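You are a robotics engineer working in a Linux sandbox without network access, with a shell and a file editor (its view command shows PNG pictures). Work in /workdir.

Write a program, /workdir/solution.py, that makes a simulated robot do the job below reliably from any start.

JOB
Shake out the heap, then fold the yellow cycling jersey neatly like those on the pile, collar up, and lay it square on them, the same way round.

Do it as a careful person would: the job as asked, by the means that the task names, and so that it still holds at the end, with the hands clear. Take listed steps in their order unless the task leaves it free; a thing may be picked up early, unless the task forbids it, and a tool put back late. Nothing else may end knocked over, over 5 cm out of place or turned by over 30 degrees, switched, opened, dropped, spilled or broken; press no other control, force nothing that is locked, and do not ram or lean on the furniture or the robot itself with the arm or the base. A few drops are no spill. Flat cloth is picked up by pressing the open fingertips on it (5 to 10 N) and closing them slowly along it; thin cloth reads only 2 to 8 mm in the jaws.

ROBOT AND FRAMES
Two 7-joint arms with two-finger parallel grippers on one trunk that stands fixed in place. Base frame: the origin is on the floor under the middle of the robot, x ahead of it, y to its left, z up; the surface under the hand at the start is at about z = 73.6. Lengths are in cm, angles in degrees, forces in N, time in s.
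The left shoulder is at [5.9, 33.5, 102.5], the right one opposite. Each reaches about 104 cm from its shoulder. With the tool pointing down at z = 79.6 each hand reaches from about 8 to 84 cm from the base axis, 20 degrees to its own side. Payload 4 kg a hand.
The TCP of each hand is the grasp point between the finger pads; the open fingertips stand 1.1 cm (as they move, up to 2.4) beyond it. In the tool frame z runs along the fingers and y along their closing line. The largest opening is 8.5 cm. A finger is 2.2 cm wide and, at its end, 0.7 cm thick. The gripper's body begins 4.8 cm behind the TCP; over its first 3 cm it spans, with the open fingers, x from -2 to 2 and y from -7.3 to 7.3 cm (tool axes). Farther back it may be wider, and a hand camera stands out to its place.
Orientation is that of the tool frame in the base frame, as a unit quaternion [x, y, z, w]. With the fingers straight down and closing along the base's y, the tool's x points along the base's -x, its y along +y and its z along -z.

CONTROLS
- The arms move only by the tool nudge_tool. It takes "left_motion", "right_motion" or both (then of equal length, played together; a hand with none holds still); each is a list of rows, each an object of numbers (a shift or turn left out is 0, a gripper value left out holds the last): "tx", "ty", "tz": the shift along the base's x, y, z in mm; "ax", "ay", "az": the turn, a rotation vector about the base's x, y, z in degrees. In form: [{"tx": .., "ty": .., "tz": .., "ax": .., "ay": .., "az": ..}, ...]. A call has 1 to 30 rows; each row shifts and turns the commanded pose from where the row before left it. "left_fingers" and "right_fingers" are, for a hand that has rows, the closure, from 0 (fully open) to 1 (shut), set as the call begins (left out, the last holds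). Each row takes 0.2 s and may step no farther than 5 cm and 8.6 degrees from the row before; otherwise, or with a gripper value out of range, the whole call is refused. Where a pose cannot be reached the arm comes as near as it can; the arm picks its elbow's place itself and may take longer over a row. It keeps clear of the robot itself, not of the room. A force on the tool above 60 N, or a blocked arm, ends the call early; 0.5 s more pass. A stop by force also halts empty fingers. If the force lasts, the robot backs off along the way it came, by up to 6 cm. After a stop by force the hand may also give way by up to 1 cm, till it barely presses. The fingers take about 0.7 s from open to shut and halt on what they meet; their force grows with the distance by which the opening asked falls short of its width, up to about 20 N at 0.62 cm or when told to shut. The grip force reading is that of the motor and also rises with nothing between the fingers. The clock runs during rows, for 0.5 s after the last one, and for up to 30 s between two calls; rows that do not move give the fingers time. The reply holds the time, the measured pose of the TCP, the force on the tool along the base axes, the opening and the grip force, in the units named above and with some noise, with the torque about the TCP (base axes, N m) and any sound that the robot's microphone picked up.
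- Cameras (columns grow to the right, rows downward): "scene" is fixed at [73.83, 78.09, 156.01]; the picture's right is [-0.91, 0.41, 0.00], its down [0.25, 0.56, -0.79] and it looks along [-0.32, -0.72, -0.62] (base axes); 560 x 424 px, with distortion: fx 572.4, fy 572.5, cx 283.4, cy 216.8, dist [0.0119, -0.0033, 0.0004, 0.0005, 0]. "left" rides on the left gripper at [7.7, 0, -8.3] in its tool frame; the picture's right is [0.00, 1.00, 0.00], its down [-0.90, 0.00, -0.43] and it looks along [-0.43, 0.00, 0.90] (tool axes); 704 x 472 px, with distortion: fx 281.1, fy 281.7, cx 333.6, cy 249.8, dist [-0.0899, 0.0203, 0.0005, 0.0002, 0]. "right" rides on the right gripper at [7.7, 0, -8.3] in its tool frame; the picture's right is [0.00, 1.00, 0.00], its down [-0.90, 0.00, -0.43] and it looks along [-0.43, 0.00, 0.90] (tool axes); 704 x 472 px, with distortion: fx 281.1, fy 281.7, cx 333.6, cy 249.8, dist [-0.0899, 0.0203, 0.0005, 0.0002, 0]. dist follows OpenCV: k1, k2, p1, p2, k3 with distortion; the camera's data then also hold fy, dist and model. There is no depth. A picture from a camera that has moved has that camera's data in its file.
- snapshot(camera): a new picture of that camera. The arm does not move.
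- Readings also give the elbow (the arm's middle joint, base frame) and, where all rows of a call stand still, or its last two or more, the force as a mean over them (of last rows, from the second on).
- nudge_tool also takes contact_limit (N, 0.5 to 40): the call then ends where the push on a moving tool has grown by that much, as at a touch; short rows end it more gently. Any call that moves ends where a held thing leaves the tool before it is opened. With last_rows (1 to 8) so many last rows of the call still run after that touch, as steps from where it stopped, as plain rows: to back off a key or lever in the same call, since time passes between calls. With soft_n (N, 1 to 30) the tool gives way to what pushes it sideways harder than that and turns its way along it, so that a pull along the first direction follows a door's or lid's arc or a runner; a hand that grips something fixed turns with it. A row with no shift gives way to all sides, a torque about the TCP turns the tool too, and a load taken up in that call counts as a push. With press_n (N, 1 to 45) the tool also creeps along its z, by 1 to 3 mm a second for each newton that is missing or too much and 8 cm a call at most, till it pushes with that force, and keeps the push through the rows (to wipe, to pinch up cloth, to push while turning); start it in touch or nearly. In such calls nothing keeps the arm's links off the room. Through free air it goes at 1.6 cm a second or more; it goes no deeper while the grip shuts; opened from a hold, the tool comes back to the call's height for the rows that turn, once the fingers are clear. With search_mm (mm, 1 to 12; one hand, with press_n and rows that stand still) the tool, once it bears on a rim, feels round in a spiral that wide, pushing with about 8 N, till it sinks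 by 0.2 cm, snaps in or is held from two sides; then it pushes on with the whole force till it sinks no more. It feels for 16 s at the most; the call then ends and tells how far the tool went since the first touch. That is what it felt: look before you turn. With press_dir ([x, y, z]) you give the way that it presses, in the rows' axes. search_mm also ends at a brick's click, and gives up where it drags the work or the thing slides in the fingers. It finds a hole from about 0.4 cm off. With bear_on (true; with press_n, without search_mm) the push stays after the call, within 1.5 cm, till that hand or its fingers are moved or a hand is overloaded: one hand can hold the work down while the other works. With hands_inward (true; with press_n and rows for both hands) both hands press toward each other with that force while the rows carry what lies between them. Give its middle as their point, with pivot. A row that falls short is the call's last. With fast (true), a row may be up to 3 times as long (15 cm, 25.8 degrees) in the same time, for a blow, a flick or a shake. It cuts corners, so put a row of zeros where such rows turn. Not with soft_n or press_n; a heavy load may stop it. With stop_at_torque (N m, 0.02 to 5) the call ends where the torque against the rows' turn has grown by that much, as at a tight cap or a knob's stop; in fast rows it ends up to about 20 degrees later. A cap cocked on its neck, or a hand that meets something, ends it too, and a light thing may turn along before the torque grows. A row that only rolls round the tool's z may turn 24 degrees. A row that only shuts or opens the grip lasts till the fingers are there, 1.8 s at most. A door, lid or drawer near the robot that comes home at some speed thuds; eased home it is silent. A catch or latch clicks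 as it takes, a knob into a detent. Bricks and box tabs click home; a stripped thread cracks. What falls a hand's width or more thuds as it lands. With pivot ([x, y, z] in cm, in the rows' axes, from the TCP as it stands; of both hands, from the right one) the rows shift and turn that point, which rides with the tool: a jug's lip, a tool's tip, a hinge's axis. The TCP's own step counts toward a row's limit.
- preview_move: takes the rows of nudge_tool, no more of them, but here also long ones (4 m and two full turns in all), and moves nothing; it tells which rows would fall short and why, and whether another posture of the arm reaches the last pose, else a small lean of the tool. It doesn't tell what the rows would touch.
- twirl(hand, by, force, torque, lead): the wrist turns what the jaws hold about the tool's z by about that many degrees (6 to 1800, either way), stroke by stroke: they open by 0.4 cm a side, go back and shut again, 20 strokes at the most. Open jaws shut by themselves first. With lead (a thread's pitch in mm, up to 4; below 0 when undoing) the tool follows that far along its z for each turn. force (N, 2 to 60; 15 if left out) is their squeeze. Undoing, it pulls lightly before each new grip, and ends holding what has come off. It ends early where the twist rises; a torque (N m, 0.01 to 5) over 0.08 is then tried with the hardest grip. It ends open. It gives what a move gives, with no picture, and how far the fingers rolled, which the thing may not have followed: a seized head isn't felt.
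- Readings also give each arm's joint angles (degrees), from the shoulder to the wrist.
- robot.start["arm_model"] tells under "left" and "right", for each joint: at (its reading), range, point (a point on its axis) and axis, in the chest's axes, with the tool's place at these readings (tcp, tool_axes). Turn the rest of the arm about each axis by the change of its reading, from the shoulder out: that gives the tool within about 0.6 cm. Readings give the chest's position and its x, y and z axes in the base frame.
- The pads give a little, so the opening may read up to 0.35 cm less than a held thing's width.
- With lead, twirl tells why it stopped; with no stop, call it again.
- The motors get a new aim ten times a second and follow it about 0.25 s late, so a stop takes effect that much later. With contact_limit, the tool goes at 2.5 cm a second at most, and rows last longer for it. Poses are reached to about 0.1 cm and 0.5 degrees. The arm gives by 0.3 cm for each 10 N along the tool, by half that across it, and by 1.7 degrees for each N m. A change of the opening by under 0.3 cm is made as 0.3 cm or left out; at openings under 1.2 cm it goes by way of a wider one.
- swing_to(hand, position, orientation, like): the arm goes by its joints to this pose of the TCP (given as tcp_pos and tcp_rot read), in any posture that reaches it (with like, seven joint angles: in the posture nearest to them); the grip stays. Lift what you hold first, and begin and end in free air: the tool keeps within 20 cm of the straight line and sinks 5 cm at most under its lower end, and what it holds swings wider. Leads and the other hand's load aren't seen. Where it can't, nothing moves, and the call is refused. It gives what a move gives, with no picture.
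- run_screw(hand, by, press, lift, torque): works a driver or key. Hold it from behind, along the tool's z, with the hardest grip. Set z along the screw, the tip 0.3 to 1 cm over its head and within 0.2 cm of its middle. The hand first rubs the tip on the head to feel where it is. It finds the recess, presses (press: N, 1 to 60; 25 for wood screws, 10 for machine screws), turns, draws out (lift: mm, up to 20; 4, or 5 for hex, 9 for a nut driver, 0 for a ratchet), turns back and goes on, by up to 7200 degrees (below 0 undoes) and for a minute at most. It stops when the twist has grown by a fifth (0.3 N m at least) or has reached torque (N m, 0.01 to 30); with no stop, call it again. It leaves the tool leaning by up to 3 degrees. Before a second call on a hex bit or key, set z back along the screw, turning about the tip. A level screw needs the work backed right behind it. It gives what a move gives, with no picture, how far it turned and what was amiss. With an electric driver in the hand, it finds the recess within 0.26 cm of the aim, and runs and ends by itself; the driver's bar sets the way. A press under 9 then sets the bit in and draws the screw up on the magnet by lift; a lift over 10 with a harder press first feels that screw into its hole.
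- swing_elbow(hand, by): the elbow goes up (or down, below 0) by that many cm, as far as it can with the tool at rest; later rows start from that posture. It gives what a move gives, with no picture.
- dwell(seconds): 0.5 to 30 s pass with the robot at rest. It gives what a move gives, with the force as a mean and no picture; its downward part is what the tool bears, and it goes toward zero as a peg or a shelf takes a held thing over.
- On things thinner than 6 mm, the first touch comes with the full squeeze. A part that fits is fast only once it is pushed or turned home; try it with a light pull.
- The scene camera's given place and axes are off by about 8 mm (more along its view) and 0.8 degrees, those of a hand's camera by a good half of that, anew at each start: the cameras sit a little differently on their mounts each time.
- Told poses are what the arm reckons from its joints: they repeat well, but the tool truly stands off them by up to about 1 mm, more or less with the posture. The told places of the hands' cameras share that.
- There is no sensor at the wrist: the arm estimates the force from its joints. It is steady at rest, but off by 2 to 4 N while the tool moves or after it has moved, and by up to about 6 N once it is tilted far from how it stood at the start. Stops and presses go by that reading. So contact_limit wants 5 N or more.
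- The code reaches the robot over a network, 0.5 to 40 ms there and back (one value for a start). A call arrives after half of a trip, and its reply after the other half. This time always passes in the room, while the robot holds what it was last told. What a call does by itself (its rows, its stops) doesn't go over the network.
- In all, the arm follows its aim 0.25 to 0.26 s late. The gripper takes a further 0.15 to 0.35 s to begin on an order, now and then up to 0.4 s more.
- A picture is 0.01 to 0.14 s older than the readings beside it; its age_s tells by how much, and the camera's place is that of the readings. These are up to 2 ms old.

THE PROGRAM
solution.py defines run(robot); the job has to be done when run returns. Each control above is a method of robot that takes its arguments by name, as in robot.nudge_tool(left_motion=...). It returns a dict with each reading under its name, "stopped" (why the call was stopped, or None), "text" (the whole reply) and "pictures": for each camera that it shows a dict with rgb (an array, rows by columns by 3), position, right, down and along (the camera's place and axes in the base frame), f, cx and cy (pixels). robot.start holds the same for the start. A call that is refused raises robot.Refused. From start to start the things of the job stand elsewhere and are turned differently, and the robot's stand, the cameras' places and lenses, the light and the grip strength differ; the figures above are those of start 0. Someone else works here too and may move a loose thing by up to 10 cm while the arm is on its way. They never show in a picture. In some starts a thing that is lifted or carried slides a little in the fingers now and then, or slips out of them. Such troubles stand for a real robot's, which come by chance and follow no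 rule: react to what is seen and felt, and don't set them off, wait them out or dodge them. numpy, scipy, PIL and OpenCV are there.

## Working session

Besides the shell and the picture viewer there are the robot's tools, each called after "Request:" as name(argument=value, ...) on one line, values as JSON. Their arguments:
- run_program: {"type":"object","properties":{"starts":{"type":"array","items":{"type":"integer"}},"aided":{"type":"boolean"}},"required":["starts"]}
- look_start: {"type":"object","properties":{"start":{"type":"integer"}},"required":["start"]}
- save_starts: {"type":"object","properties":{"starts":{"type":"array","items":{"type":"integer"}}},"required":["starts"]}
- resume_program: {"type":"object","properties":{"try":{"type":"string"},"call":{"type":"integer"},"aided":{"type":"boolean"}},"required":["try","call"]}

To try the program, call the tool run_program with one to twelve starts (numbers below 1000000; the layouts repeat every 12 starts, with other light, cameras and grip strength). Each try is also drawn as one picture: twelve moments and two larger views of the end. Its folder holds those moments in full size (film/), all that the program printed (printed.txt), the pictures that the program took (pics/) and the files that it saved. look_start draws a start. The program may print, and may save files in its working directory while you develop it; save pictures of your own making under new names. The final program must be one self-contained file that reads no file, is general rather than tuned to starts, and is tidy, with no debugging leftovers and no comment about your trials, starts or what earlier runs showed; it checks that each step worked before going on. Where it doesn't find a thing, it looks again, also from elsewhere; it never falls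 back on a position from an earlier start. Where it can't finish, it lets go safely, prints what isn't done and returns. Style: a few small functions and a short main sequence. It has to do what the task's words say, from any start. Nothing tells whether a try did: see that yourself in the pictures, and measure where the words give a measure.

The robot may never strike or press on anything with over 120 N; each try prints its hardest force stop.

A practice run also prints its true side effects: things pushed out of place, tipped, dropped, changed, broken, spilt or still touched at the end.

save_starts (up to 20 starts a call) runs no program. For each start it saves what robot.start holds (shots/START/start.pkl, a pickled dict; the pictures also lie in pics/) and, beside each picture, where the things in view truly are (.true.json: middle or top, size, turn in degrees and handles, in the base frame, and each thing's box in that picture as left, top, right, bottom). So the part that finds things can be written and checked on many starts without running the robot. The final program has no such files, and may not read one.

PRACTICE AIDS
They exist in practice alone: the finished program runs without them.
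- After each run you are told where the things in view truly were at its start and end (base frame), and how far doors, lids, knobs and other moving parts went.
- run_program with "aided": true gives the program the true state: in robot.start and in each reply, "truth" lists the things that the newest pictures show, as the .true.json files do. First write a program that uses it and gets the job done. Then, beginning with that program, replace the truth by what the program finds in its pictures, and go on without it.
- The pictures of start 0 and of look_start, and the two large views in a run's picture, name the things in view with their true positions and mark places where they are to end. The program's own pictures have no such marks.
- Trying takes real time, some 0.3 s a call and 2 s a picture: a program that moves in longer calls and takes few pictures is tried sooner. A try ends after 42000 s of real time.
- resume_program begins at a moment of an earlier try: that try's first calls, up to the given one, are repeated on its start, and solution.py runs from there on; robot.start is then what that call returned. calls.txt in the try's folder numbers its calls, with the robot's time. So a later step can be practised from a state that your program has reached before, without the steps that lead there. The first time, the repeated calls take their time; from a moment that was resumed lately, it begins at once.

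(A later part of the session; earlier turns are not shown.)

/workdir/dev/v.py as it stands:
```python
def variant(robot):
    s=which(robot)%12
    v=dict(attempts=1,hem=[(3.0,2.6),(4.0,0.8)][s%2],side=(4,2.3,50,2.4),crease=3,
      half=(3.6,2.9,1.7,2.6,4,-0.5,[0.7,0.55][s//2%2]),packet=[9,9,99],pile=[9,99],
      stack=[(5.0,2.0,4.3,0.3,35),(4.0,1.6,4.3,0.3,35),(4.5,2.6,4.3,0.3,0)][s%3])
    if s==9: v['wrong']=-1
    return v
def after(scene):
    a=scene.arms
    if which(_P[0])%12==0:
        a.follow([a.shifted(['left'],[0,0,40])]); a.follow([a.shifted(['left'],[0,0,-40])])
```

View /workdir/tmp/a.png

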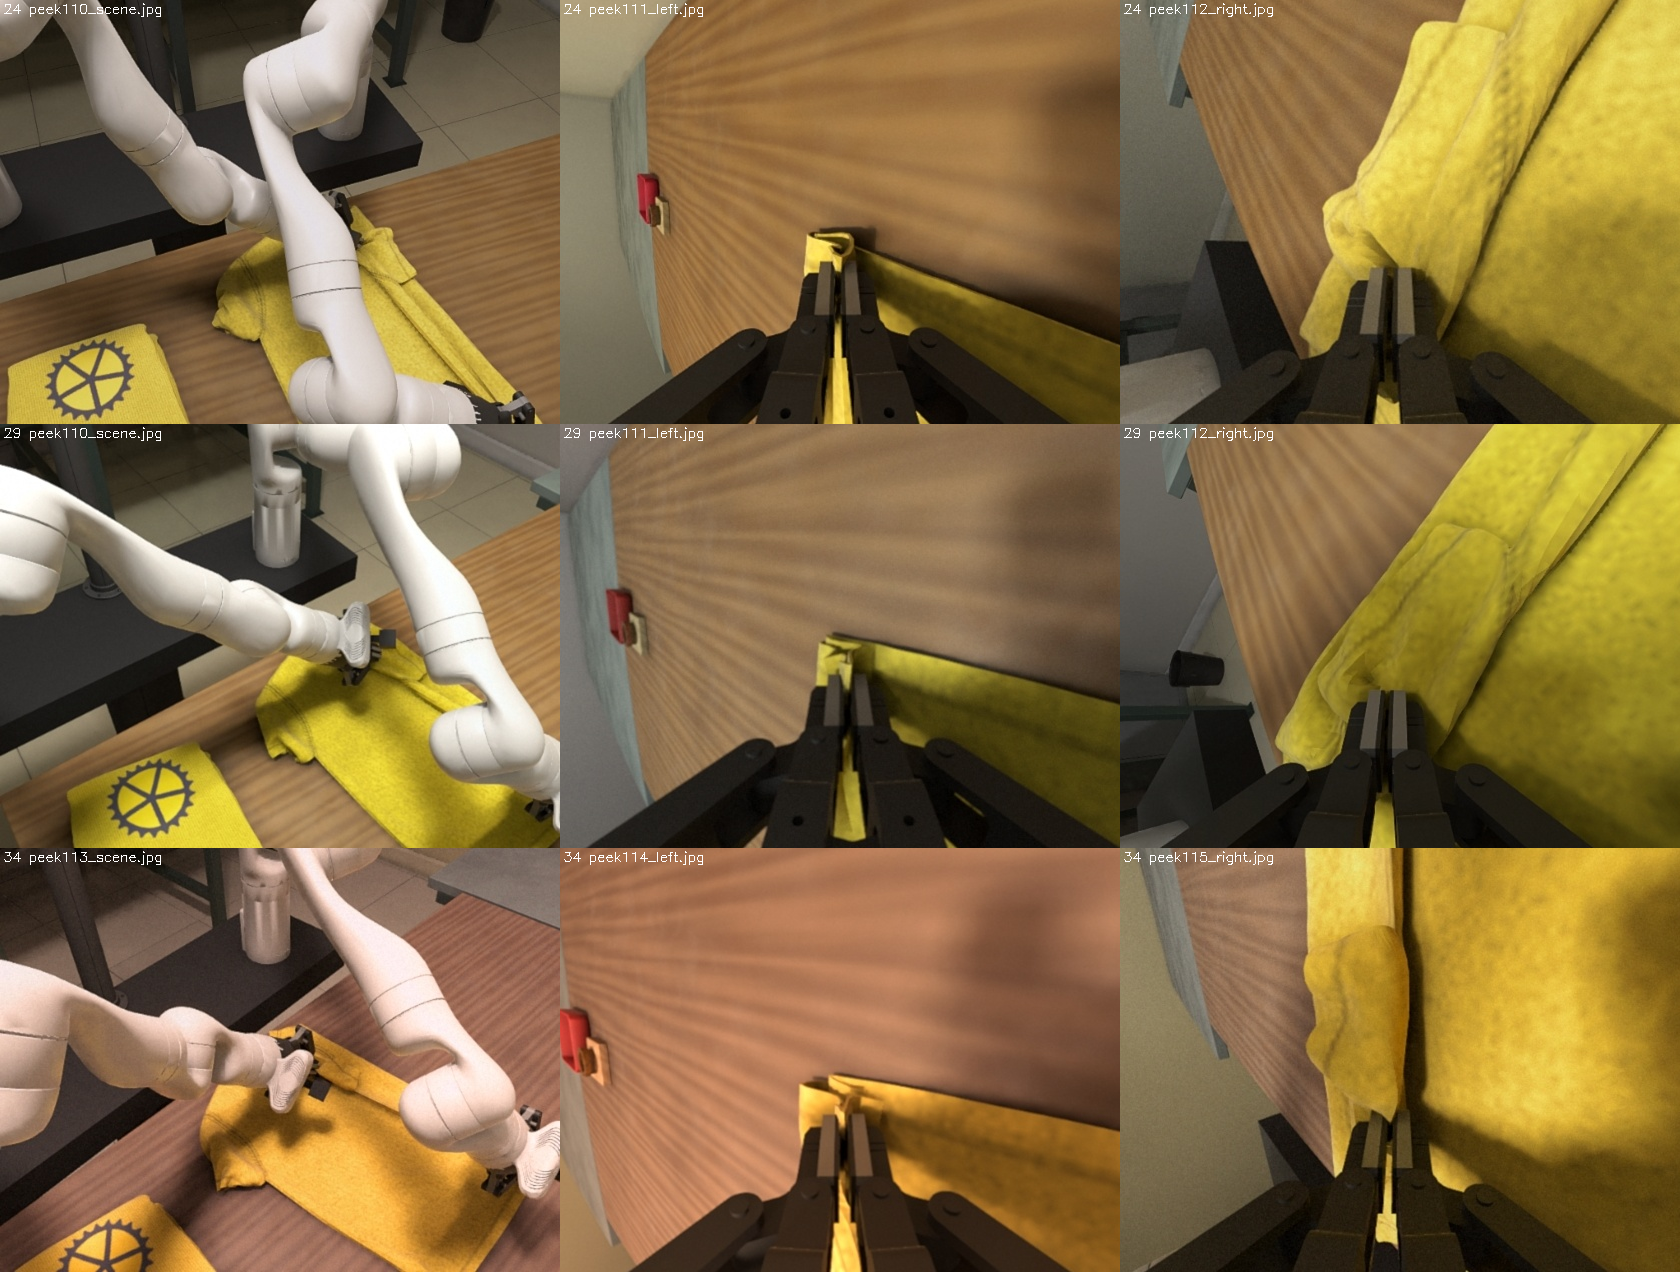

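```bash
cd /workdir/dev; wc -l p*.py hook.py v.py which.py; cat p0_head.py p1_see.py p2_shape.py
```

```text
   81 p0_head.py
  120 p1_see.py
  149 p2_shape.py
  166 p3_arms.py
  155 p4_scene.py
  103 p5_carry.py
  124 p6_spread.py
  136 p7_fold.py
   60 p8_main.py
   10 pin.py
   10 pk.py
   60 hook.py
   11 v.py
    4 which.py
 1189 total
"""Shake out a crumpled yellow jersey, fold it like those on the pile and lay it on them.

Lengths are in cm and angles in degrees, in the robot's base frame.
"""
from contextlib import suppress
from functools import partial
from itertools import combinations, product
from types import SimpleNamespace

import cv2
import numpy as np
from scipy import ndimage
from scipy.optimize import least_squares
from scipy.spatial import cKDTree
from scipy.spatial.distance import cdist
from scipy.spatial.transform import Rotation

HANDS = ("left", "right")
SIDE = {"left": 1.0, "right": -1.0}
UP = np.array([0.0, 0.0, 1.0])

UPPER_ARM, FOREARM, WRIST_TO_TCP = 42.1, 31.4, 31.0
SHOULDER = {hand: np.array([5.9, 33.5 * SIDE[hand], 102.5]) for hand in HANDS}
CAMERA_AT, VIEW_TILT = np.array([7.7, 0.0, -8.3]), 9.0
CAMERA_AXES = np.array([[0.0, 1.0, 0.0], [-0.9, 0.0, -0.43], [-0.43, 0.0, 0.9]])
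FULL_OPENING = 8.5
PINCH_FORCE = 8.0
SWING_ROOM = 19.0
ROUGH_TABLE_HEIGHT, ROUGH_PILE_HEIGHT = 74.0, 3.5
MOST_ATTEMPTS, MOST_SHAKES = 4, 10

CELL = 0.25
MAP_X, MAP_Y = np.arange(115, 10, -CELL), np.arange(115, -85, -CELL)
MAP = np.stack(np.meshgrid(MAP_X, MAP_Y, indexing="ij"), -1)


class Setback(Exception):
    """A step did not work; the jersey has to be looked at anew."""


class Unfinished(Exception):
    """The job cannot be finished."""


# ---------------------------------------------------------------- plane geometry

def norm(v):
    return np.linalg.norm(v, axis=-1)


def unit(v):
    v = np.asarray(v, float)
    return v / np.maximum(norm(v), 1e-9)[..., None]


def direction(angle):
    return np.stack([np.cos(np.radians(angle)), np.sin(np.radians(angle))], -1)


def bearing(v):
    return np.degrees(np.arctan2(v[..., 1], v[..., 0]))


def wrap(angle, period=360.0):
    return (angle + period / 2) % period - period / 2


class Frame:
    """A place and heading on the table."""

    def __init__(self, origin, angle):
        self.origin, self.angle = np.asarray(origin, float), wrap(float(angle))
        self.axes = direction(np.array([angle, angle + 90.0]))

    def world(self, points):
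        return self.origin + np.asarray(points, float) @ self.axes

    def local(self, points):
        return (np.asarray(points, float) - self.origin) @ self.axes.T


# ---------------------------------------------------------------- pictures to maps

def take_picture(reply, hand):
    """A hand camera's picture with its pose and lens."""
    shot = reply["pictures"][hand]
    return SimpleNamespace(
        hand=hand, rgb=np.asarray(shot["rgb"], np.uint8), position=np.asarray(shot["position"], float),
        axes=np.array([shot["right"], shot["down"], shot["along"]], float),
        focal=np.array([shot["f"], shot.get("fy", shot["f"])]), centre=np.array([shot["cx"], shot["cy"]]),
        dist=shot.get("dist", np.zeros(5)))


def project(picture, points, mount):
    """Pixels of points in space; mount holds the camera's shift and turn from its told pose."""
    local = (points - picture.position) @ picture.axes.T - mount[:3]
    local = local @ Rotation.from_rotvec(mount[3:], degrees=True).as_matrix()
    flat = np.clip(local[..., :2] / np.maximum(local[..., 2:], 1e-3), -3, 3)
    k1, k2, p1, p2, k3 = picture.dist
    r2 = (flat ** 2).sum(-1, keepdims=True)
    gain = 1 + r2 * (k1 + r2 * (k2 + r2 * k3)) + 2 * (flat @ [p2, p1])[..., None]
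    return (flat * gain + r2 * [p2, p1]) * picture.focal + picture.centre


def disc(radius):
    return cv2.getStructuringElement(cv2.MORPH_ELLIPSE, (2 * round(radius / CELL) + 1,) * 2)


def grow(mask, radius):
    """The mask widened by radius, or narrowed if that is negative."""
    change = cv2.dilate if radius > 0 else cv2.erode
    return change(mask.astype(np.uint8), disc(abs(radius))) > 0


def area(mask):
    return mask.sum() * CELL ** 2


def blobs(mask, least):
    """The connected parts of at least that area, largest first."""
    labels, _ = ndimage.label(mask)
    sizes = np.bincount(labels.ravel())[1:] * CELL ** 2
    return [labels == i + 1 for i in np.argsort(-sizes) if sizes[i] >= least]


def outline(mask, spacing=0.5):
    """Evenly spaced points round the mask, counter-clockwise."""
    rings, _ = cv2.findContours(mask.astype(np.uint8), cv2.RETR_EXTERNAL, cv2.CHAIN_APPROX_NONE)
    ring = max(rings, key=len)[:, 0]
    points = ndimage.gaussian_filter1d(MAP[ring[:, 1], ring[:, 0]], 1.2, axis=0, mode="wrap")
    run = np.r_[0, np.cumsum(norm(np.diff(points, axis=0)))]
    return np.column_stack([np.interp(np.arange(0, run[-1], spacing), run, p) for p in points.T])


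def top_view(picture, height, mount):
    """The picture as a map of the plane at that height: colours, what is in sight, cloth, print."""
    points = np.dstack([MAP, np.full(MAP.shape[:2], height)])
    pixels = project(picture, points, mount).astype(np.float32)
    rgb = cv2.remap(picture.rgb, pixels, None, cv2.INTER_LINEAR, borderMode=cv2.BORDER_REPLICATE)
    rays = (points - picture.position) @ picture.axes.T @ CAMERA_AXES
    at_jaws = CAMERA_AT + rays * ((CAMERA_AT[0] - 1.1) / np.maximum(-rays[..., :1], 1e-6))
    hidden = (at_jaws[..., 2] < 2.3) & ((abs(at_jaws[..., 1]) > 3.0) | (at_jaws[..., 2] < -2.6))
    seen = ((pixels > 1) & (pixels < np.array(picture.rgb.shape[1::-1]) - 2)).all(-1) & ~hidden
    rgb = cv2.GaussianBlur(rgb.astype(np.float32), (0, 0), 0.7) + 1
    cloth, ink, table = find_yellow(rgb, seen)
    return SimpleNamespace(rgb=rgb, seen=seen, cloth=cloth, ink=ink, table=table)


def spread_over(values, mask, width):
    """The values inside the mask, smoothed and continued over the whole map."""
    weighted = np.dstack([values * mask[..., None], mask]).astype(np.float32)
    small = cv2.resize(weighted, None, fx=CELL, fy=CELL, interpolation=cv2.INTER_AREA)
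    small = sum(cv2.GaussianBlur(small, (0, 0), width * 3 ** i) * 0.02 ** i for i in range(3))
    return cv2.resize(small[..., :-1] / (small[..., -1:] + 1e-12), mask.shape[::-1])


def solid(mask):
    """The mask without gaps, holes and specks."""
    mask = sum(blobs(mask, 3), np.zeros_like(mask))
    mask = ndimage.binary_fill_holes(grow(grow(mask, 0.5), -0.5))
    return sum(blobs(grow(grow(mask, -0.5), 0.5), 12), np.zeros_like(mask))


def brightest_yellow(rgb, seen):
    """The strongly yellow parts, cut at the level that gives them the sharpest rim."""
    red, green, blue = np.moveaxis(rgb, -1, 0)
    score = np.maximum(green - blue, 0) ** 2 / np.maximum(red, green)
    slope, inner = ndimage.gaussian_gradient_magnitude(score, 1.0), grow(seen, -1)
    masks = [solid(seen & (score > level)) for level in np.percentile(score[seen], 99.5) * np.arange(0.3, 0.85, 0.05)]
    rims = [mask & inner & ~grow(mask, -CELL) for mask in masks]
    sharp = np.array([slope[rim].sum() / (rim.sum() + 1) for rim in rims])
    return masks[np.argmax(sharp >= 0.9 * sharp.max())]


def find_yellow(rgb, seen):
    """Masks of the cloth, of the grey print on it and of the table round it."""
    red, green, blue = np.moveaxis(rgb, -1, 0)
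    colour = np.dstack([1 - blue / green, green / red, np.log(green)])
    sure = cloth = brightest_yellow(rgb, seen)
    ink = table = np.zeros_like(seen)
    for _ in range(2):
        clear = seen & ~grow(cloth, 1.5)
        around = clear & (ndimage.distance_transform_edt(~cloth) * CELL < 8)
        if not grow(cloth, -1).any() or not around.any():
            break
        table = clear & (abs(colour - np.median(colour[around], 0)) < [0.2, 0.1, 0.8]).all(-1)
        change = colour - spread_over(colour, table, 3)
        table &= (abs(change) < [0.1, 0.06, 0.6]).all(-1)
        change = colour - spread_over(colour, table, 3)
        usual = np.median(colour[cloth], 0)
        ink = seen & grow(grow(cloth, 2), -3) & (colour[..., 0] < 0.7 * usual[0]) & (colour[..., 2] < usual[2] - 0.1)
        inside, outside = change[grow(cloth & ~ink, -0.5)], change[around & table]
        gap = inside.mean(0) - outside.mean(0)
        weights = np.linalg.solve(np.cov(inside.T) + np.cov(outside.T) + np.diag([2e-4, 4e-4, 2e-2]), gap)
        likeness = (change - outside.mean(0)) @ weights / (gap @ weights)
        glare = (change[..., 2] > max(0.3, 0.7 * gap[2])) & (change[..., 0] > -0.05) & (green - blue > 50)
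        cloth = solid(seen & grow(sure, 6) & ((likeness > 0.5) | ink | glare))
        cloth = ndimage.binary_propagation(cloth & sure, mask=cloth)
    return cloth, ink & cloth, table


# ---------------------------------------------------------------- shapes on the map

def prints(ink):
    """The patches that a print covers."""
    return blobs(ndimage.binary_fill_holes(grow(ink, 0.75)), 50)


def find_print(ink, mask):
    """The middle of the print on that cloth, whole or not, or None."""
    return next((MAP[patch].mean(0) for patch in prints(ink & grow(mask, -0.5))), None)


def find_emblem(view, near=None):
    """The middle of the round print if all of it is in sight, else None."""
    best = None
    for patch in prints(view.ink):
        ring = outline(grow(grow(patch, -3), 3) if grow(patch, -3).any() else patch)
        middle = ring.mean(0)
        radii = norm(ring - middle)
        if radii.std() < 0.06 * radii.mean() and view.seen[grow(patch, 0.5)].all():
            if near is None or norm(middle - near) < (12 if best is None else norm(best - near)):
                best = middle
    return best


def fit_rectangle(mask, angle=None):
    """Frame and size of the rectangle along the middles of the mask's sides, its x nearest to angle."""
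    ring = outline(mask, CELL)
    middle, _, turn = cv2.minAreaRect(ring.astype(np.float32))
    frame = Frame(middle, turn if angle is None else angle + wrap(turn - angle, 90))
    size = np.ptp(frame.local(ring), axis=0)
    for _ in range(3):
        points, places, slopes, weights = frame.local(ring), np.zeros((2, 2)), [], []
        for axis, end in product((0, 1), (0, 1)):
            side = points[((points[:, axis] > 0) == end) & (abs(points[:, 1 - axis]) < 0.4 * size[1 - axis])]
            if len(side) < 4:
                return frame, size
            places[axis, end] = np.median(side[:, axis])
            slopes.append(np.polyfit(side[:, 1 - axis], side[:, axis], 1)[0] * (2 * axis - 1))
            weights.append(size[1 - axis] ** 3)
        size = places[:, 1] - places[:, 0]
        frame = Frame(frame.world(places.mean(1)), frame.angle + np.degrees(np.average(slopes, weights=weights)))
    return frame, size


def box_mask(frame, size, margin=0.0):
    return (abs(frame.local(MAP)) < np.asarray(size) / 2 + margin).all(-1)


def find_tips(mask, radius, bluntest=160):
    """The outline's corners: place, the way into the cloth and index on the outline."""
    ring, cells = outline(mask), MAP[::2, ::2][mask[::2, ::2]]
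    near = cKDTree(cells).query_ball_point(ring, radius)
    angles = np.array([len(n) for n in near]) * (2 * CELL) ** 2 / (np.pi * radius ** 2) * 360
    angles = ndimage.gaussian_filter1d(angles, 1.0, mode="wrap")
    peaks = np.flatnonzero((angles == ndimage.minimum_filter1d(angles, 17, mode="wrap")) & (angles < bluntest))
    return [SimpleNamespace(at=ring[i], inward=unit(cells[near[i]].mean(0) - ring[i]), index=i) for i in peaks]


def find_limb(mask, allowed):
    """The end of the largest part that sticks out of a heap, if possible in the allowed area, as a tip."""
    depth = ndimage.distance_transform_edt(mask) * CELL
    core = depth > 0.75 * depth.max()
    beyond = ndimage.distance_transform_edt(~core) * CELL - 0.75 * depth.max()
    limb = max(blobs(mask & allowed & (beyond > 0), 0) or [mask], key=lambda part: beyond[part].sum())
    middle = MAP[limb].mean(0)
    inward = unit(MAP[core][norm(MAP[core] - middle).argmin()] - middle)
    return SimpleNamespace(at=middle + inward * ((MAP[limb] - middle) @ inward).min(), inward=inward)


def find_hem(mask, width):
    """The straight end between two parallel sides, as a frame whose x points out of the cloth, or None."""
    ring, best, least = outline(mask), None, 1.0
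    for a, b in product(find_tips(mask, 4, bluntest=168), repeat=2):
        span, count = norm(b.at - a.at), (b.index - a.index) % len(ring)
        if abs(span - width) > 0.17 * width or count > len(ring) - 60:
            continue
        frame = Frame((a.at + b.at) / 2, bearing(b.at - a.at) - 90)
        points = frame.local(np.roll(ring, -a.index, 0))
        left, right = points[count:count + 30, 1], points[:-31:-1, 1]
        flaw = max(abs(points[:count, 0]).max() / 2.5, abs(left - right - span - 1.5).max() / 6, abs(left + right).max() / 12)
        if flaw < least:
            best, least = frame, flaw
    return best


def rim(ring, axis, side, across):
    """The outline's last coordinate along an axis toward one side, where the other coordinate is `across`."""
    off = abs(ring[:, 1 - axis] - across)
    return side * (side * ring[off < off.min() + 0.75, axis]).max()


def find_neck(ring):
    """The middle between the collar's two points, on an outline that has them toward -x."""
    top = ring[ring[:, 0] < ring[:, 0].min() + 3]
    halves = top[top[:, 1] >= top[:, 1].mean()], top[top[:, 1] <= top[:, 1].mean()]
    return np.mean([half[half[:, 0].argmin()] for half in halves], 0)


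def measure_body(mask, angle, creased=()):
    """The jersey's frame (on the hem, x away from the neck), its outline in that frame and its length.

    The axis runs from the neck along the sides that are creased already, or else through the middle of the hem.
    """
    ring, body = outline(mask), Frame([0, 0], angle)
    for _ in range(3):
        neck = Frame(body.world(find_neck(body.local(ring))), body.angle)
        points = neck.local(ring)
        length = max(rim(points, 0, 1, 0), 1)
        places = np.linspace(0.15, 0.93, 16) * length
        sides = {side: np.array([rim(points, 1, side, place) for place in places]) for side in (1, -1)}
        slopes = [np.polyfit(places, sides[side], 1)[0] for side in creased] or ((sides[1] + sides[-1]) / 2 / places)[-6:]
        angle = neck.angle + np.degrees(np.arctan(np.mean(slopes)))
        body = Frame(neck.origin + length * direction(angle), angle)
    return body, body.local(ring), length


def find_near_edge(views):
    """The table's edge next to the robot, as a frame whose x points across the table."""
    points = []
    for view in views:
        top = grow(grow(view.table | grow(view.cloth, 2), -1.5), 1.5)
        points.append(MAP[top & np.roll(grow(view.seen, -0.5) & ~top, -1, 0)])
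    points, angles, steps = np.vstack(points), np.arange(-30, 30, 0.5), np.arange(10, 60, 0.25)
    votes = np.array([np.histogram(points @ direction(angle), steps)[0] for angle in angles], float)
    i, j = np.unravel_index(ndimage.gaussian_filter1d(votes, 2).argmax(), votes.shape)
    return Frame(steps[j] * direction(angles[i]), angles[i])


def calibrate(pictures, emblem):
    """Both cameras' mount errors and the emblem's place in space, from many pictures of it."""
    mounts = {hand: np.zeros(6) for hand in HANDS}
    for _ in range(2):
        sightings = []
        for picture in pictures:
            middle = find_emblem(top_view(picture, emblem[2], mounts[picture.hand]), emblem[:2])
            if middle is not None:
                sightings.append((picture, project(picture, np.r_[middle, emblem[2]], mounts[picture.hand])))

        def errors(x):
            mount = dict(zip(HANDS, x[:12].reshape(2, 6)))
            misses = [(project(picture, x[12:], mount[picture.hand]) - pixel) / 0.5 for picture, pixel in sightings]
            return np.concatenate([x[:12] / 0.35, (x[12:] - emblem) / 5, *misses])

        fit = least_squares(errors, np.r_[np.zeros(12), emblem], loss="soft_l1", f_scale=3)
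        mounts, emblem = dict(zip(HANDS, fit.x[:12].reshape(2, 6))), fit.x[12:]
    return mounts, emblem, len(sightings) >= 5 and abs(fit.fun).max() < 6
```

```bash
cd /workdir/dev; cat p3_arms.py p4_scene.py
```

```text
# ---------------------------------------------------------------- arms

def tool(yaw, tilt=(0.0, 0.0)):
    """The hand pointing down with its camera toward yaw, then tilted to point along tilt (degrees in x, y)."""
    tilt = np.asarray(tilt, float)
    tip = Rotation.from_rotvec(np.stack([tilt[..., 1], -tilt[..., 0], 0 * tilt[..., 0]], -1), degrees=True)
    return tip * Rotation.from_rotvec(np.multiply.outer(yaw, UP), degrees=True) * Rotation.from_quat([1, 0, 0, 0])


def heading(hand, point):
    return bearing(np.asarray(point)[..., :2] - SHOULDER[hand][:2])


def fingertip(opening):
    """How far the fingertips stand beyond the TCP."""
    return 2.4 + 5.7 * (np.cos(np.arcsin(opening / 11.4 - 0.105)) - 0.9945)


def posture(hand, position, rotation):
    """Elbow-up joint angles for tool poses, points along the arm, and the wrist's place from the shoulder."""
    position = np.atleast_2d(position)
    wrist = position - rotation.apply([0, 0, WRIST_TO_TCP])
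    out = wrist - SHOULDER[hand]
    span, swing = np.clip(norm(out), 20, UPPER_ARM + FOREARM - 0.1), bearing(out)
    bend = np.degrees(np.arccos((span ** 2 - UPPER_ARM ** 2 - FOREARM ** 2) / (2 * UPPER_ARM * FOREARM)))
    rise = np.arccos((span ** 2 + UPPER_ARM ** 2 - FOREARM ** 2) / (2 * UPPER_ARM * span))
    dip = np.degrees(np.arctan2(norm(out[:, :2]), out[:, 2]) - rise)
    elbow = SHOULDER[hand] + Rotation.from_euler("ZY", np.c_[swing, dip], degrees=True).apply(UPPER_ARM * UP)
    forearm = Rotation.from_euler("ZY", np.c_[swing, dip + bend], degrees=True)
    roll, pitch, twist = (forearm.inv() * rotation * Rotation.from_quat([0, 0, 1, 0])).as_euler("ZYZ", degrees=True).T
    joints = np.c_[-SIDE[hand] * swing, dip, 0 * dip, bend, SIDE[hand] * roll, pitch, SIDE[hand] * twist]
    links = ((position, wrist), (wrist, elbow), (elbow, SHOULDER[hand]))
    body = [a + (b - a) * share for a, b in links for share in (0.25, 0.5, 0.75, 1.0)]
    body += [position + rotation.apply(part) for part in ([5.5, 0, -8.5], [4, 0, -17])]
    return joints, np.stack(body, 1), out


def strain(joints, out):
    """How far postures lie beyond what the arm does with ease."""
    def over(value, limit):
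        return np.maximum(value - limit, 0)
    return (6 * over(norm(out), 68) + 40 * over(norm(out), 71.5) + 5 * over(33, norm(out))
            + 4 * over(17, norm(out[:, :2])) + 4 * over(joints[:, 5], 110) + 4 * over(abs(joints[:, 6]), 155))


def choose_poses(options):
    """From each hand's (positions, rotations, costs), the cheapest poses that keep the arms apart."""
    costs, bodies, picks = [], [], []
    for hand, (positions, rotations, cost) in options.items():
        joints, body, out = posture(hand, positions, rotations)
        cost = cost + strain(joints, out)
        keep = np.argsort(cost)[:70]
        costs.append(cost[keep])
        bodies.append(body[keep].astype(np.float32))
        picks.append(keep)
    total = costs[0]
    if len(costs) == 2:
        gaps = cdist(*(body.reshape(-1, 3) for body in bodies)).reshape(bodies[0].shape[:2] + bodies[1].shape[:2])
        total = costs[0][:, None] + costs[1] + 20 * np.maximum(13 - gaps.min((1, 3)), 0)
    best = np.unravel_index(total.argmin(), total.shape)
    return {hand: keep[i] for hand, keep, i in zip(options, picks, best)}, total.min()


def shifted(station, shift):
    return {hand: (position + shift, rotation) for hand, (position, rotation) in station.items()}


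def gap(station):
    """How near the two arms come to each other."""
    return cdist(*(posture(hand, *station[hand])[1][0] for hand in HANDS)).min()


def parted(station):
    """The station with each hand moved to its own side till the arms have room to swing."""
    for shift in range(0, 20, 2):
        apart = {hand: (position + [0, shift * SIDE[hand], 0], rotation) for hand, (position, rotation) in station.items()}
        if gap(apart) > SWING_ROOM:
            break
    return apart


def raised(sideways=32, lean=12):
    """A station high over the table, out of the way."""
    return {hand: (np.array([40.0, sideways * SIDE[hand], 130.0]), tool(0, (lean, 0))) for hand in HANDS}


def row(shift=(0, 0, 0), turn=(0, 0, 0)):
    return dict(zip(("tx", "ty", "tz", "ax", "ay", "az"), np.r_[10.0 * np.asarray(shift), turn].tolist()))


class Arms:
    """Both arms; a station is a dict that gives some hands a pose (position, rotation)."""

    def __init__(self, robot):
        self.robot, self.state = robot, dict(robot.start)
        self.aim = {hand: self.pose(hand) for hand in HANDS}

    def call(self, control, **arguments):
        reply = getattr(self.robot, control)(**arguments)
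        self.state.update(reply)
        return reply

    def pose(self, hand):
        return np.array(self.state[hand + "_tcp_pos"], float), Rotation.from_quat(self.state[hand + "_tcp_rot"])

    def holds(self, hand):
        return 0.1 < self.state[hand + "_gripper_width"] < 2.0

    def picture(self, hand):
        self.call("snapshot", camera=hand)
        return take_picture(self.state, hand)

    def follow(self, stations, step=4.8, opening=None, **options):
        """Go through the stations in straight lines; returns why the move was stopped, if it was."""
        rows = {hand: [] for hand in stations[0]}
        for station in stations:
            legs = {hand: (position - self.aim[hand][0], (rotation * self.aim[hand][1].inv()).as_rotvec(degrees=True))
                    for hand, (position, rotation) in station.items()}
            count = int(max(1, *(np.ceil(max(norm(shift) / step, norm(turn) / 8)) for shift, turn in legs.values())))
            for hand, (shift, turn) in legs.items():
                rows[hand] += [row(shift / count, turn / count)] * count
            self.aim.update(station)
        if opening is not None:
            options.update({hand + "_fingers": float(1 - opening / FULL_OPENING) for hand in rows})
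        stopped = None
        while any(rows.values()) and not stopped:
            motions = {hand + "_motion": part[:30] for hand, part in rows.items()}
            stopped = self.call("nudge_tool", **motions, **options)["stopped"]
            rows = {hand: part[30:] for hand, part in rows.items()}
        if stopped or "press_n" in options:
            self.aim.update({hand: self.pose(hand) for hand in rows})
        return stopped

    def shifted(self, hands, shift=(0, 0, 0)):
        return shifted({hand: self.aim[hand] for hand in hands}, shift)

    def is_at(self, hand, position, rotation):
        at, turned = self.pose(hand)
        return norm(at - position) < 1 and np.degrees((turned * rotation.inv()).magnitude()) < 4

    def swing(self, hand, position, rotation):
        """Swing one empty hand to a pose with its elbow up; tells whether it got there."""
        try:
            if not self.is_at(hand, position, rotation):
                self.call("swing_to", hand=hand, position=position.tolist(), orientation=rotation.as_quat().tolist(),
                          like=posture(hand, position, rotation)[0][0].tolist())
                self.aim[hand] = self.pose(hand)
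        except self.robot.Refused:
            return False
        return self.is_at(hand, position, rotation)

    def travel(self, station):
        """Bring empty hands to a station in free air; a hand that has no place in it is raised out of the way."""
        station = {**raised(), **station}
        near = parted(station)
        if gap(self.aim) < SWING_ROOM:
            self.follow([parted(self.aim)])
        room = {hand: gap({**self.aim, hand: near[hand]}) for hand in HANDS}
        order = sorted(HANDS, key=room.get, reverse=True)
        if room[order[0]] < 16 or not all(self.swing(hand, *near[hand]) for hand in order):
            for goal, hand in product((raised(), near), order[::-1]):
                self.swing(hand, *goal[hand])
        if not all(self.is_at(hand, *station[hand]) for hand in HANDS) and self.follow([station]):
            raise Setback("the hands could not get to their places")


# ---------------------------------------------------------------- looking round

def eye_pose(hand, target, height, short, turn=0.0):
    """A pose whose camera sees the target past the fingers, from that far above and about `short` before it."""
    way, ranges = heading(hand, target), np.arange(30.0, 90.0)
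    pitches = np.degrees(np.arctan2(norm(target[:2] - SHOULDER[hand][:2]) - ranges, height))
    rotations = tool(way + turn, VIEW_TILT * direction(way + turn) + np.outer(pitches, direction(way)))
    cameras = np.c_[SHOULDER[hand][:2] + np.outer(ranges, direction(way)), np.full(len(ranges), target[2] + height)]
    positions = cameras - rotations.apply(CAMERA_AT)
    joints, _, out = posture(hand, positions, rotations)
    best = np.argmin(abs(ranges + short - norm(target[:2] - SHOULDER[hand][:2])) + strain(joints, out))
    return positions[best], rotations[best]


class Scene:
    """What is known of the table and the pile, and the means to look at the jersey."""

    def __init__(self, arms):
        self.arms = arms
        self.mounts = {hand: np.zeros(6) for hand in HANDS}
        self.height = ROUGH_TABLE_HEIGHT
        self.edge = self.bare = self.side = None
        self.pile = self.size = self.emblem = self.jersey_at = None

    def view(self, picture, above):
        return top_view(picture, self.height + above, self.mounts[picture.hand])

    def survey(self):
        """Find the table, the pile and the heap, feel the table's height and measure the pile."""
        pictures = [take_picture(self.arms.state, hand) for hand in HANDS]
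        for sideways, lean in ((32, 12), (14, 30), (48, 25)):
            self.arms.travel(raised(sideways, lean))
            pictures += [self.arms.picture(hand) for hand in HANDS]
            if self.find_things(pictures):
                break
        else:
            raise Unfinished("the heap and the pile were not both found")
        self.feel_table()
        for higher in (0, 4, 8):
            if self.calibrate_on_pile(higher):
                break
        if not self.measure_pile():
            raise Unfinished("the pile could not be measured")

    def find_things(self, pictures):
        """Tell the pile, the heap and the bare table apart; returns whether all are in the pictures."""
        tops = [self.view(picture, ROUGH_PILE_HEIGHT) for picture in pictures[-2:]]
        things = [grow(core, 3.5) for core in blobs(grow(agreed(tops), -3.5), 12)]
        emblems = [middle for middle in map(find_emblem, tops) if middle is not None]
        piles = [thing for thing in things if any(norm(MAP[thing] - middle).min() < 1 for middle in emblems)]
        if len(things) < 2 or not piles:
            return False
        pile = max(piles, key=lambda thing: area(thing) / np.prod(cv2.minAreaRect(np.float32(outline(thing)))[1]))
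        heap = next(thing for thing in things if thing is not pile)
        self.pile, self.size = fit_rectangle(pile)
        self.emblem = np.r_[min(emblems, key=lambda middle: norm(middle - self.pile.origin)), self.height]
        self.jersey_at = MAP[heap].mean(0)
        level = [self.view(picture, 0) for picture in pictures]
        self.edge = find_near_edge(level)
        self.side = np.sign((self.jersey_at - self.pile.origin) @ self.edge.axes[1])
        votes = sum(view.table * 1.0 - (view.seen & ~view.table & ~grow(view.cloth, 4)) for view in level)
        free = ((votes > 0) | grow(heap | pile, 6)) & (self.edge.local(MAP)[..., 0] > 0)
        self.bare = ~sum(blobs(grow(grow(~free, -0.25), 0.25), 6), grow(heap | pile, 4))
        return grow(self.bare, -9).any()

    def feel_table(self):
        spots = MAP[grow(self.bare, -9)]
        hand = HANDS[int(self.jersey_at[1] < self.pile.origin[1])]
        spot = spots[np.argmin(norm(spots - self.jersey_at) + 2 * abs(norm(spots - SHOULDER[hand][:2]) - 50))]
        rotation = tool(heading(hand, spot))
        self.arms.travel({hand: (np.r_[spot, self.height + 18], rotation)})
        self.arms.follow([{hand: (np.r_[spot, self.height + 5], rotation)}], opening=FULL_OPENING)
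        self.arms.follow([{hand: (np.r_[spot, self.height - 3], rotation)}], contact_limit=6)
        self.arms.follow([self.arms.shifted([hand])] * 3, press_n=7)
        self.height = self.arms.pose(hand)[0][2] - fingertip(FULL_OPENING)
        self.arms.follow([self.arms.shifted([hand], 18 * UP)])

    def calibrate_on_pile(self, higher):
        """Look at the pile's emblem from several sides, which shows its height and how the cameras are mounted."""
        pictures, target = [], np.r_[self.pile.origin, self.height]
        for hand in sorted(HANDS, key=lambda hand: -norm(target - SHOULDER[hand])):
            for height, short, turn in ((56, 28, 0), (42, 20, -65), (42, 20, 65), (42, 0, 0)):
                self.arms.travel({hand: eye_pose(hand, target, height + higher, short, turn)})
                pictures.append(self.arms.picture(hand))
        self.emblem[2] = self.height + ROUGH_PILE_HEIGHT
        mounts, emblem, agrees = calibrate(pictures, self.emblem)
        if agrees:
            self.mounts, self.emblem = mounts, emblem
        return agrees

    def view_pile(self, above, higher=0):
        """The pile from straight above, mapped at that height over its top, and the cloth that is of one piece with it."""
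        target = np.r_[self.pile.origin, self.height]
        hand = min(HANDS, key=lambda hand: norm(target - SHOULDER[hand]))
        self.arms.travel({hand: eye_pose(hand, target, 42 + higher, 0)})
        view = self.view(self.arms.picture(hand), self.emblem[2] - self.height + above)
        return view, ndimage.binary_propagation(view.cloth & box_mask(self.pile, self.size, -5), mask=view.cloth)

    def measure_pile(self):
        """Find the pile's size and frame, x toward the collar; tells whether its top was in sight."""
        for higher in (0, 7, 14):
            view, pile = self.view_pile(-1, higher)
            middle = find_emblem(view, self.emblem[:2])
            if middle is not None and pile.any():
                self.emblem[:2], pile = middle, pile & box_mask(self.pile, self.size, 3.5)
                self.pile, self.size = fit_rectangle(pile, bearing(MAP[pile].mean(0) - middle))
                return True
        return False

    def track_pile(self, pictures):
        """Follow the pile by its emblem, in case someone has moved it; returns the shift."""
        for picture in sorted(pictures, key=lambda picture: norm(picture.position[:2] - self.emblem[:2])):
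            middle = find_emblem(self.view(picture, self.emblem[2] - self.height), self.emblem[:2])
            if middle is not None:
                shift = (middle - self.emblem[:2]) * (norm(middle - self.emblem[:2]) > 1)
                self.pile = Frame(self.pile.origin + shift, self.pile.angle)
                self.emblem[:2] += shift
                return shift
        return np.zeros(2)

    def look(self, above=0.7):
        """The jersey on the table as both hand cameras see it, mapped at that height."""
        for attempt in range(4):
            self.arms.follow([self.arms.shifted(HANDS)], opening=FULL_OPENING)
            self.arms.travel({hand: eye_pose(hand, np.r_[self.jersey_at, self.height], 58, 28) for hand in HANDS})
            pictures = [self.arms.picture(hand) for hand in HANDS]
            self.track_pile(pictures)
            sight = self.find_jersey(pictures, above)
            if sight is None:
                self.jersey_at = self.edge.world([30, 25 * (attempt - 1)])
                continue
            self.jersey_at = MAP[sight.mask].mean(0)
            if sight.whole or attempt > 1:
                return sight
        raise Setback("the jersey is not to be seen on the table")

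    def find_jersey(self, pictures, above):
        views = [self.view(picture, above) for picture in pictures]
        elsewhere = ~box_mask(self.pile, self.size, 2) & (self.edge.local(MAP)[..., 0] > -4)
        parts = blobs(grow(grow(agreed(views) & elsewhere, -0.75), 0.75), 100)
        if not parts:
            return None
        seen, cloth, ink = np.any([(view.seen, view.cloth, view.ink) for view in views], 0)
        return SimpleNamespace(mask=parts[0], bulk=cloth, whole=seen[grow(parts[0], 1)].all(), emblem=find_print(ink, parts[0]))

    def is_clear(self, points):
        """Whether fingers can be set down there: on the table and away from the pile."""
        return (self.edge.local(points)[..., 0] > 0) & (abs(self.pile.local(points)) > self.size / 2 + 3.5).any(-1)


def agreed(views):
    """Where all the views that see a place find cloth."""
    return np.any([view.cloth for view in views], 0) & np.all([view.cloth | ~view.seen for view in views], 0)
```

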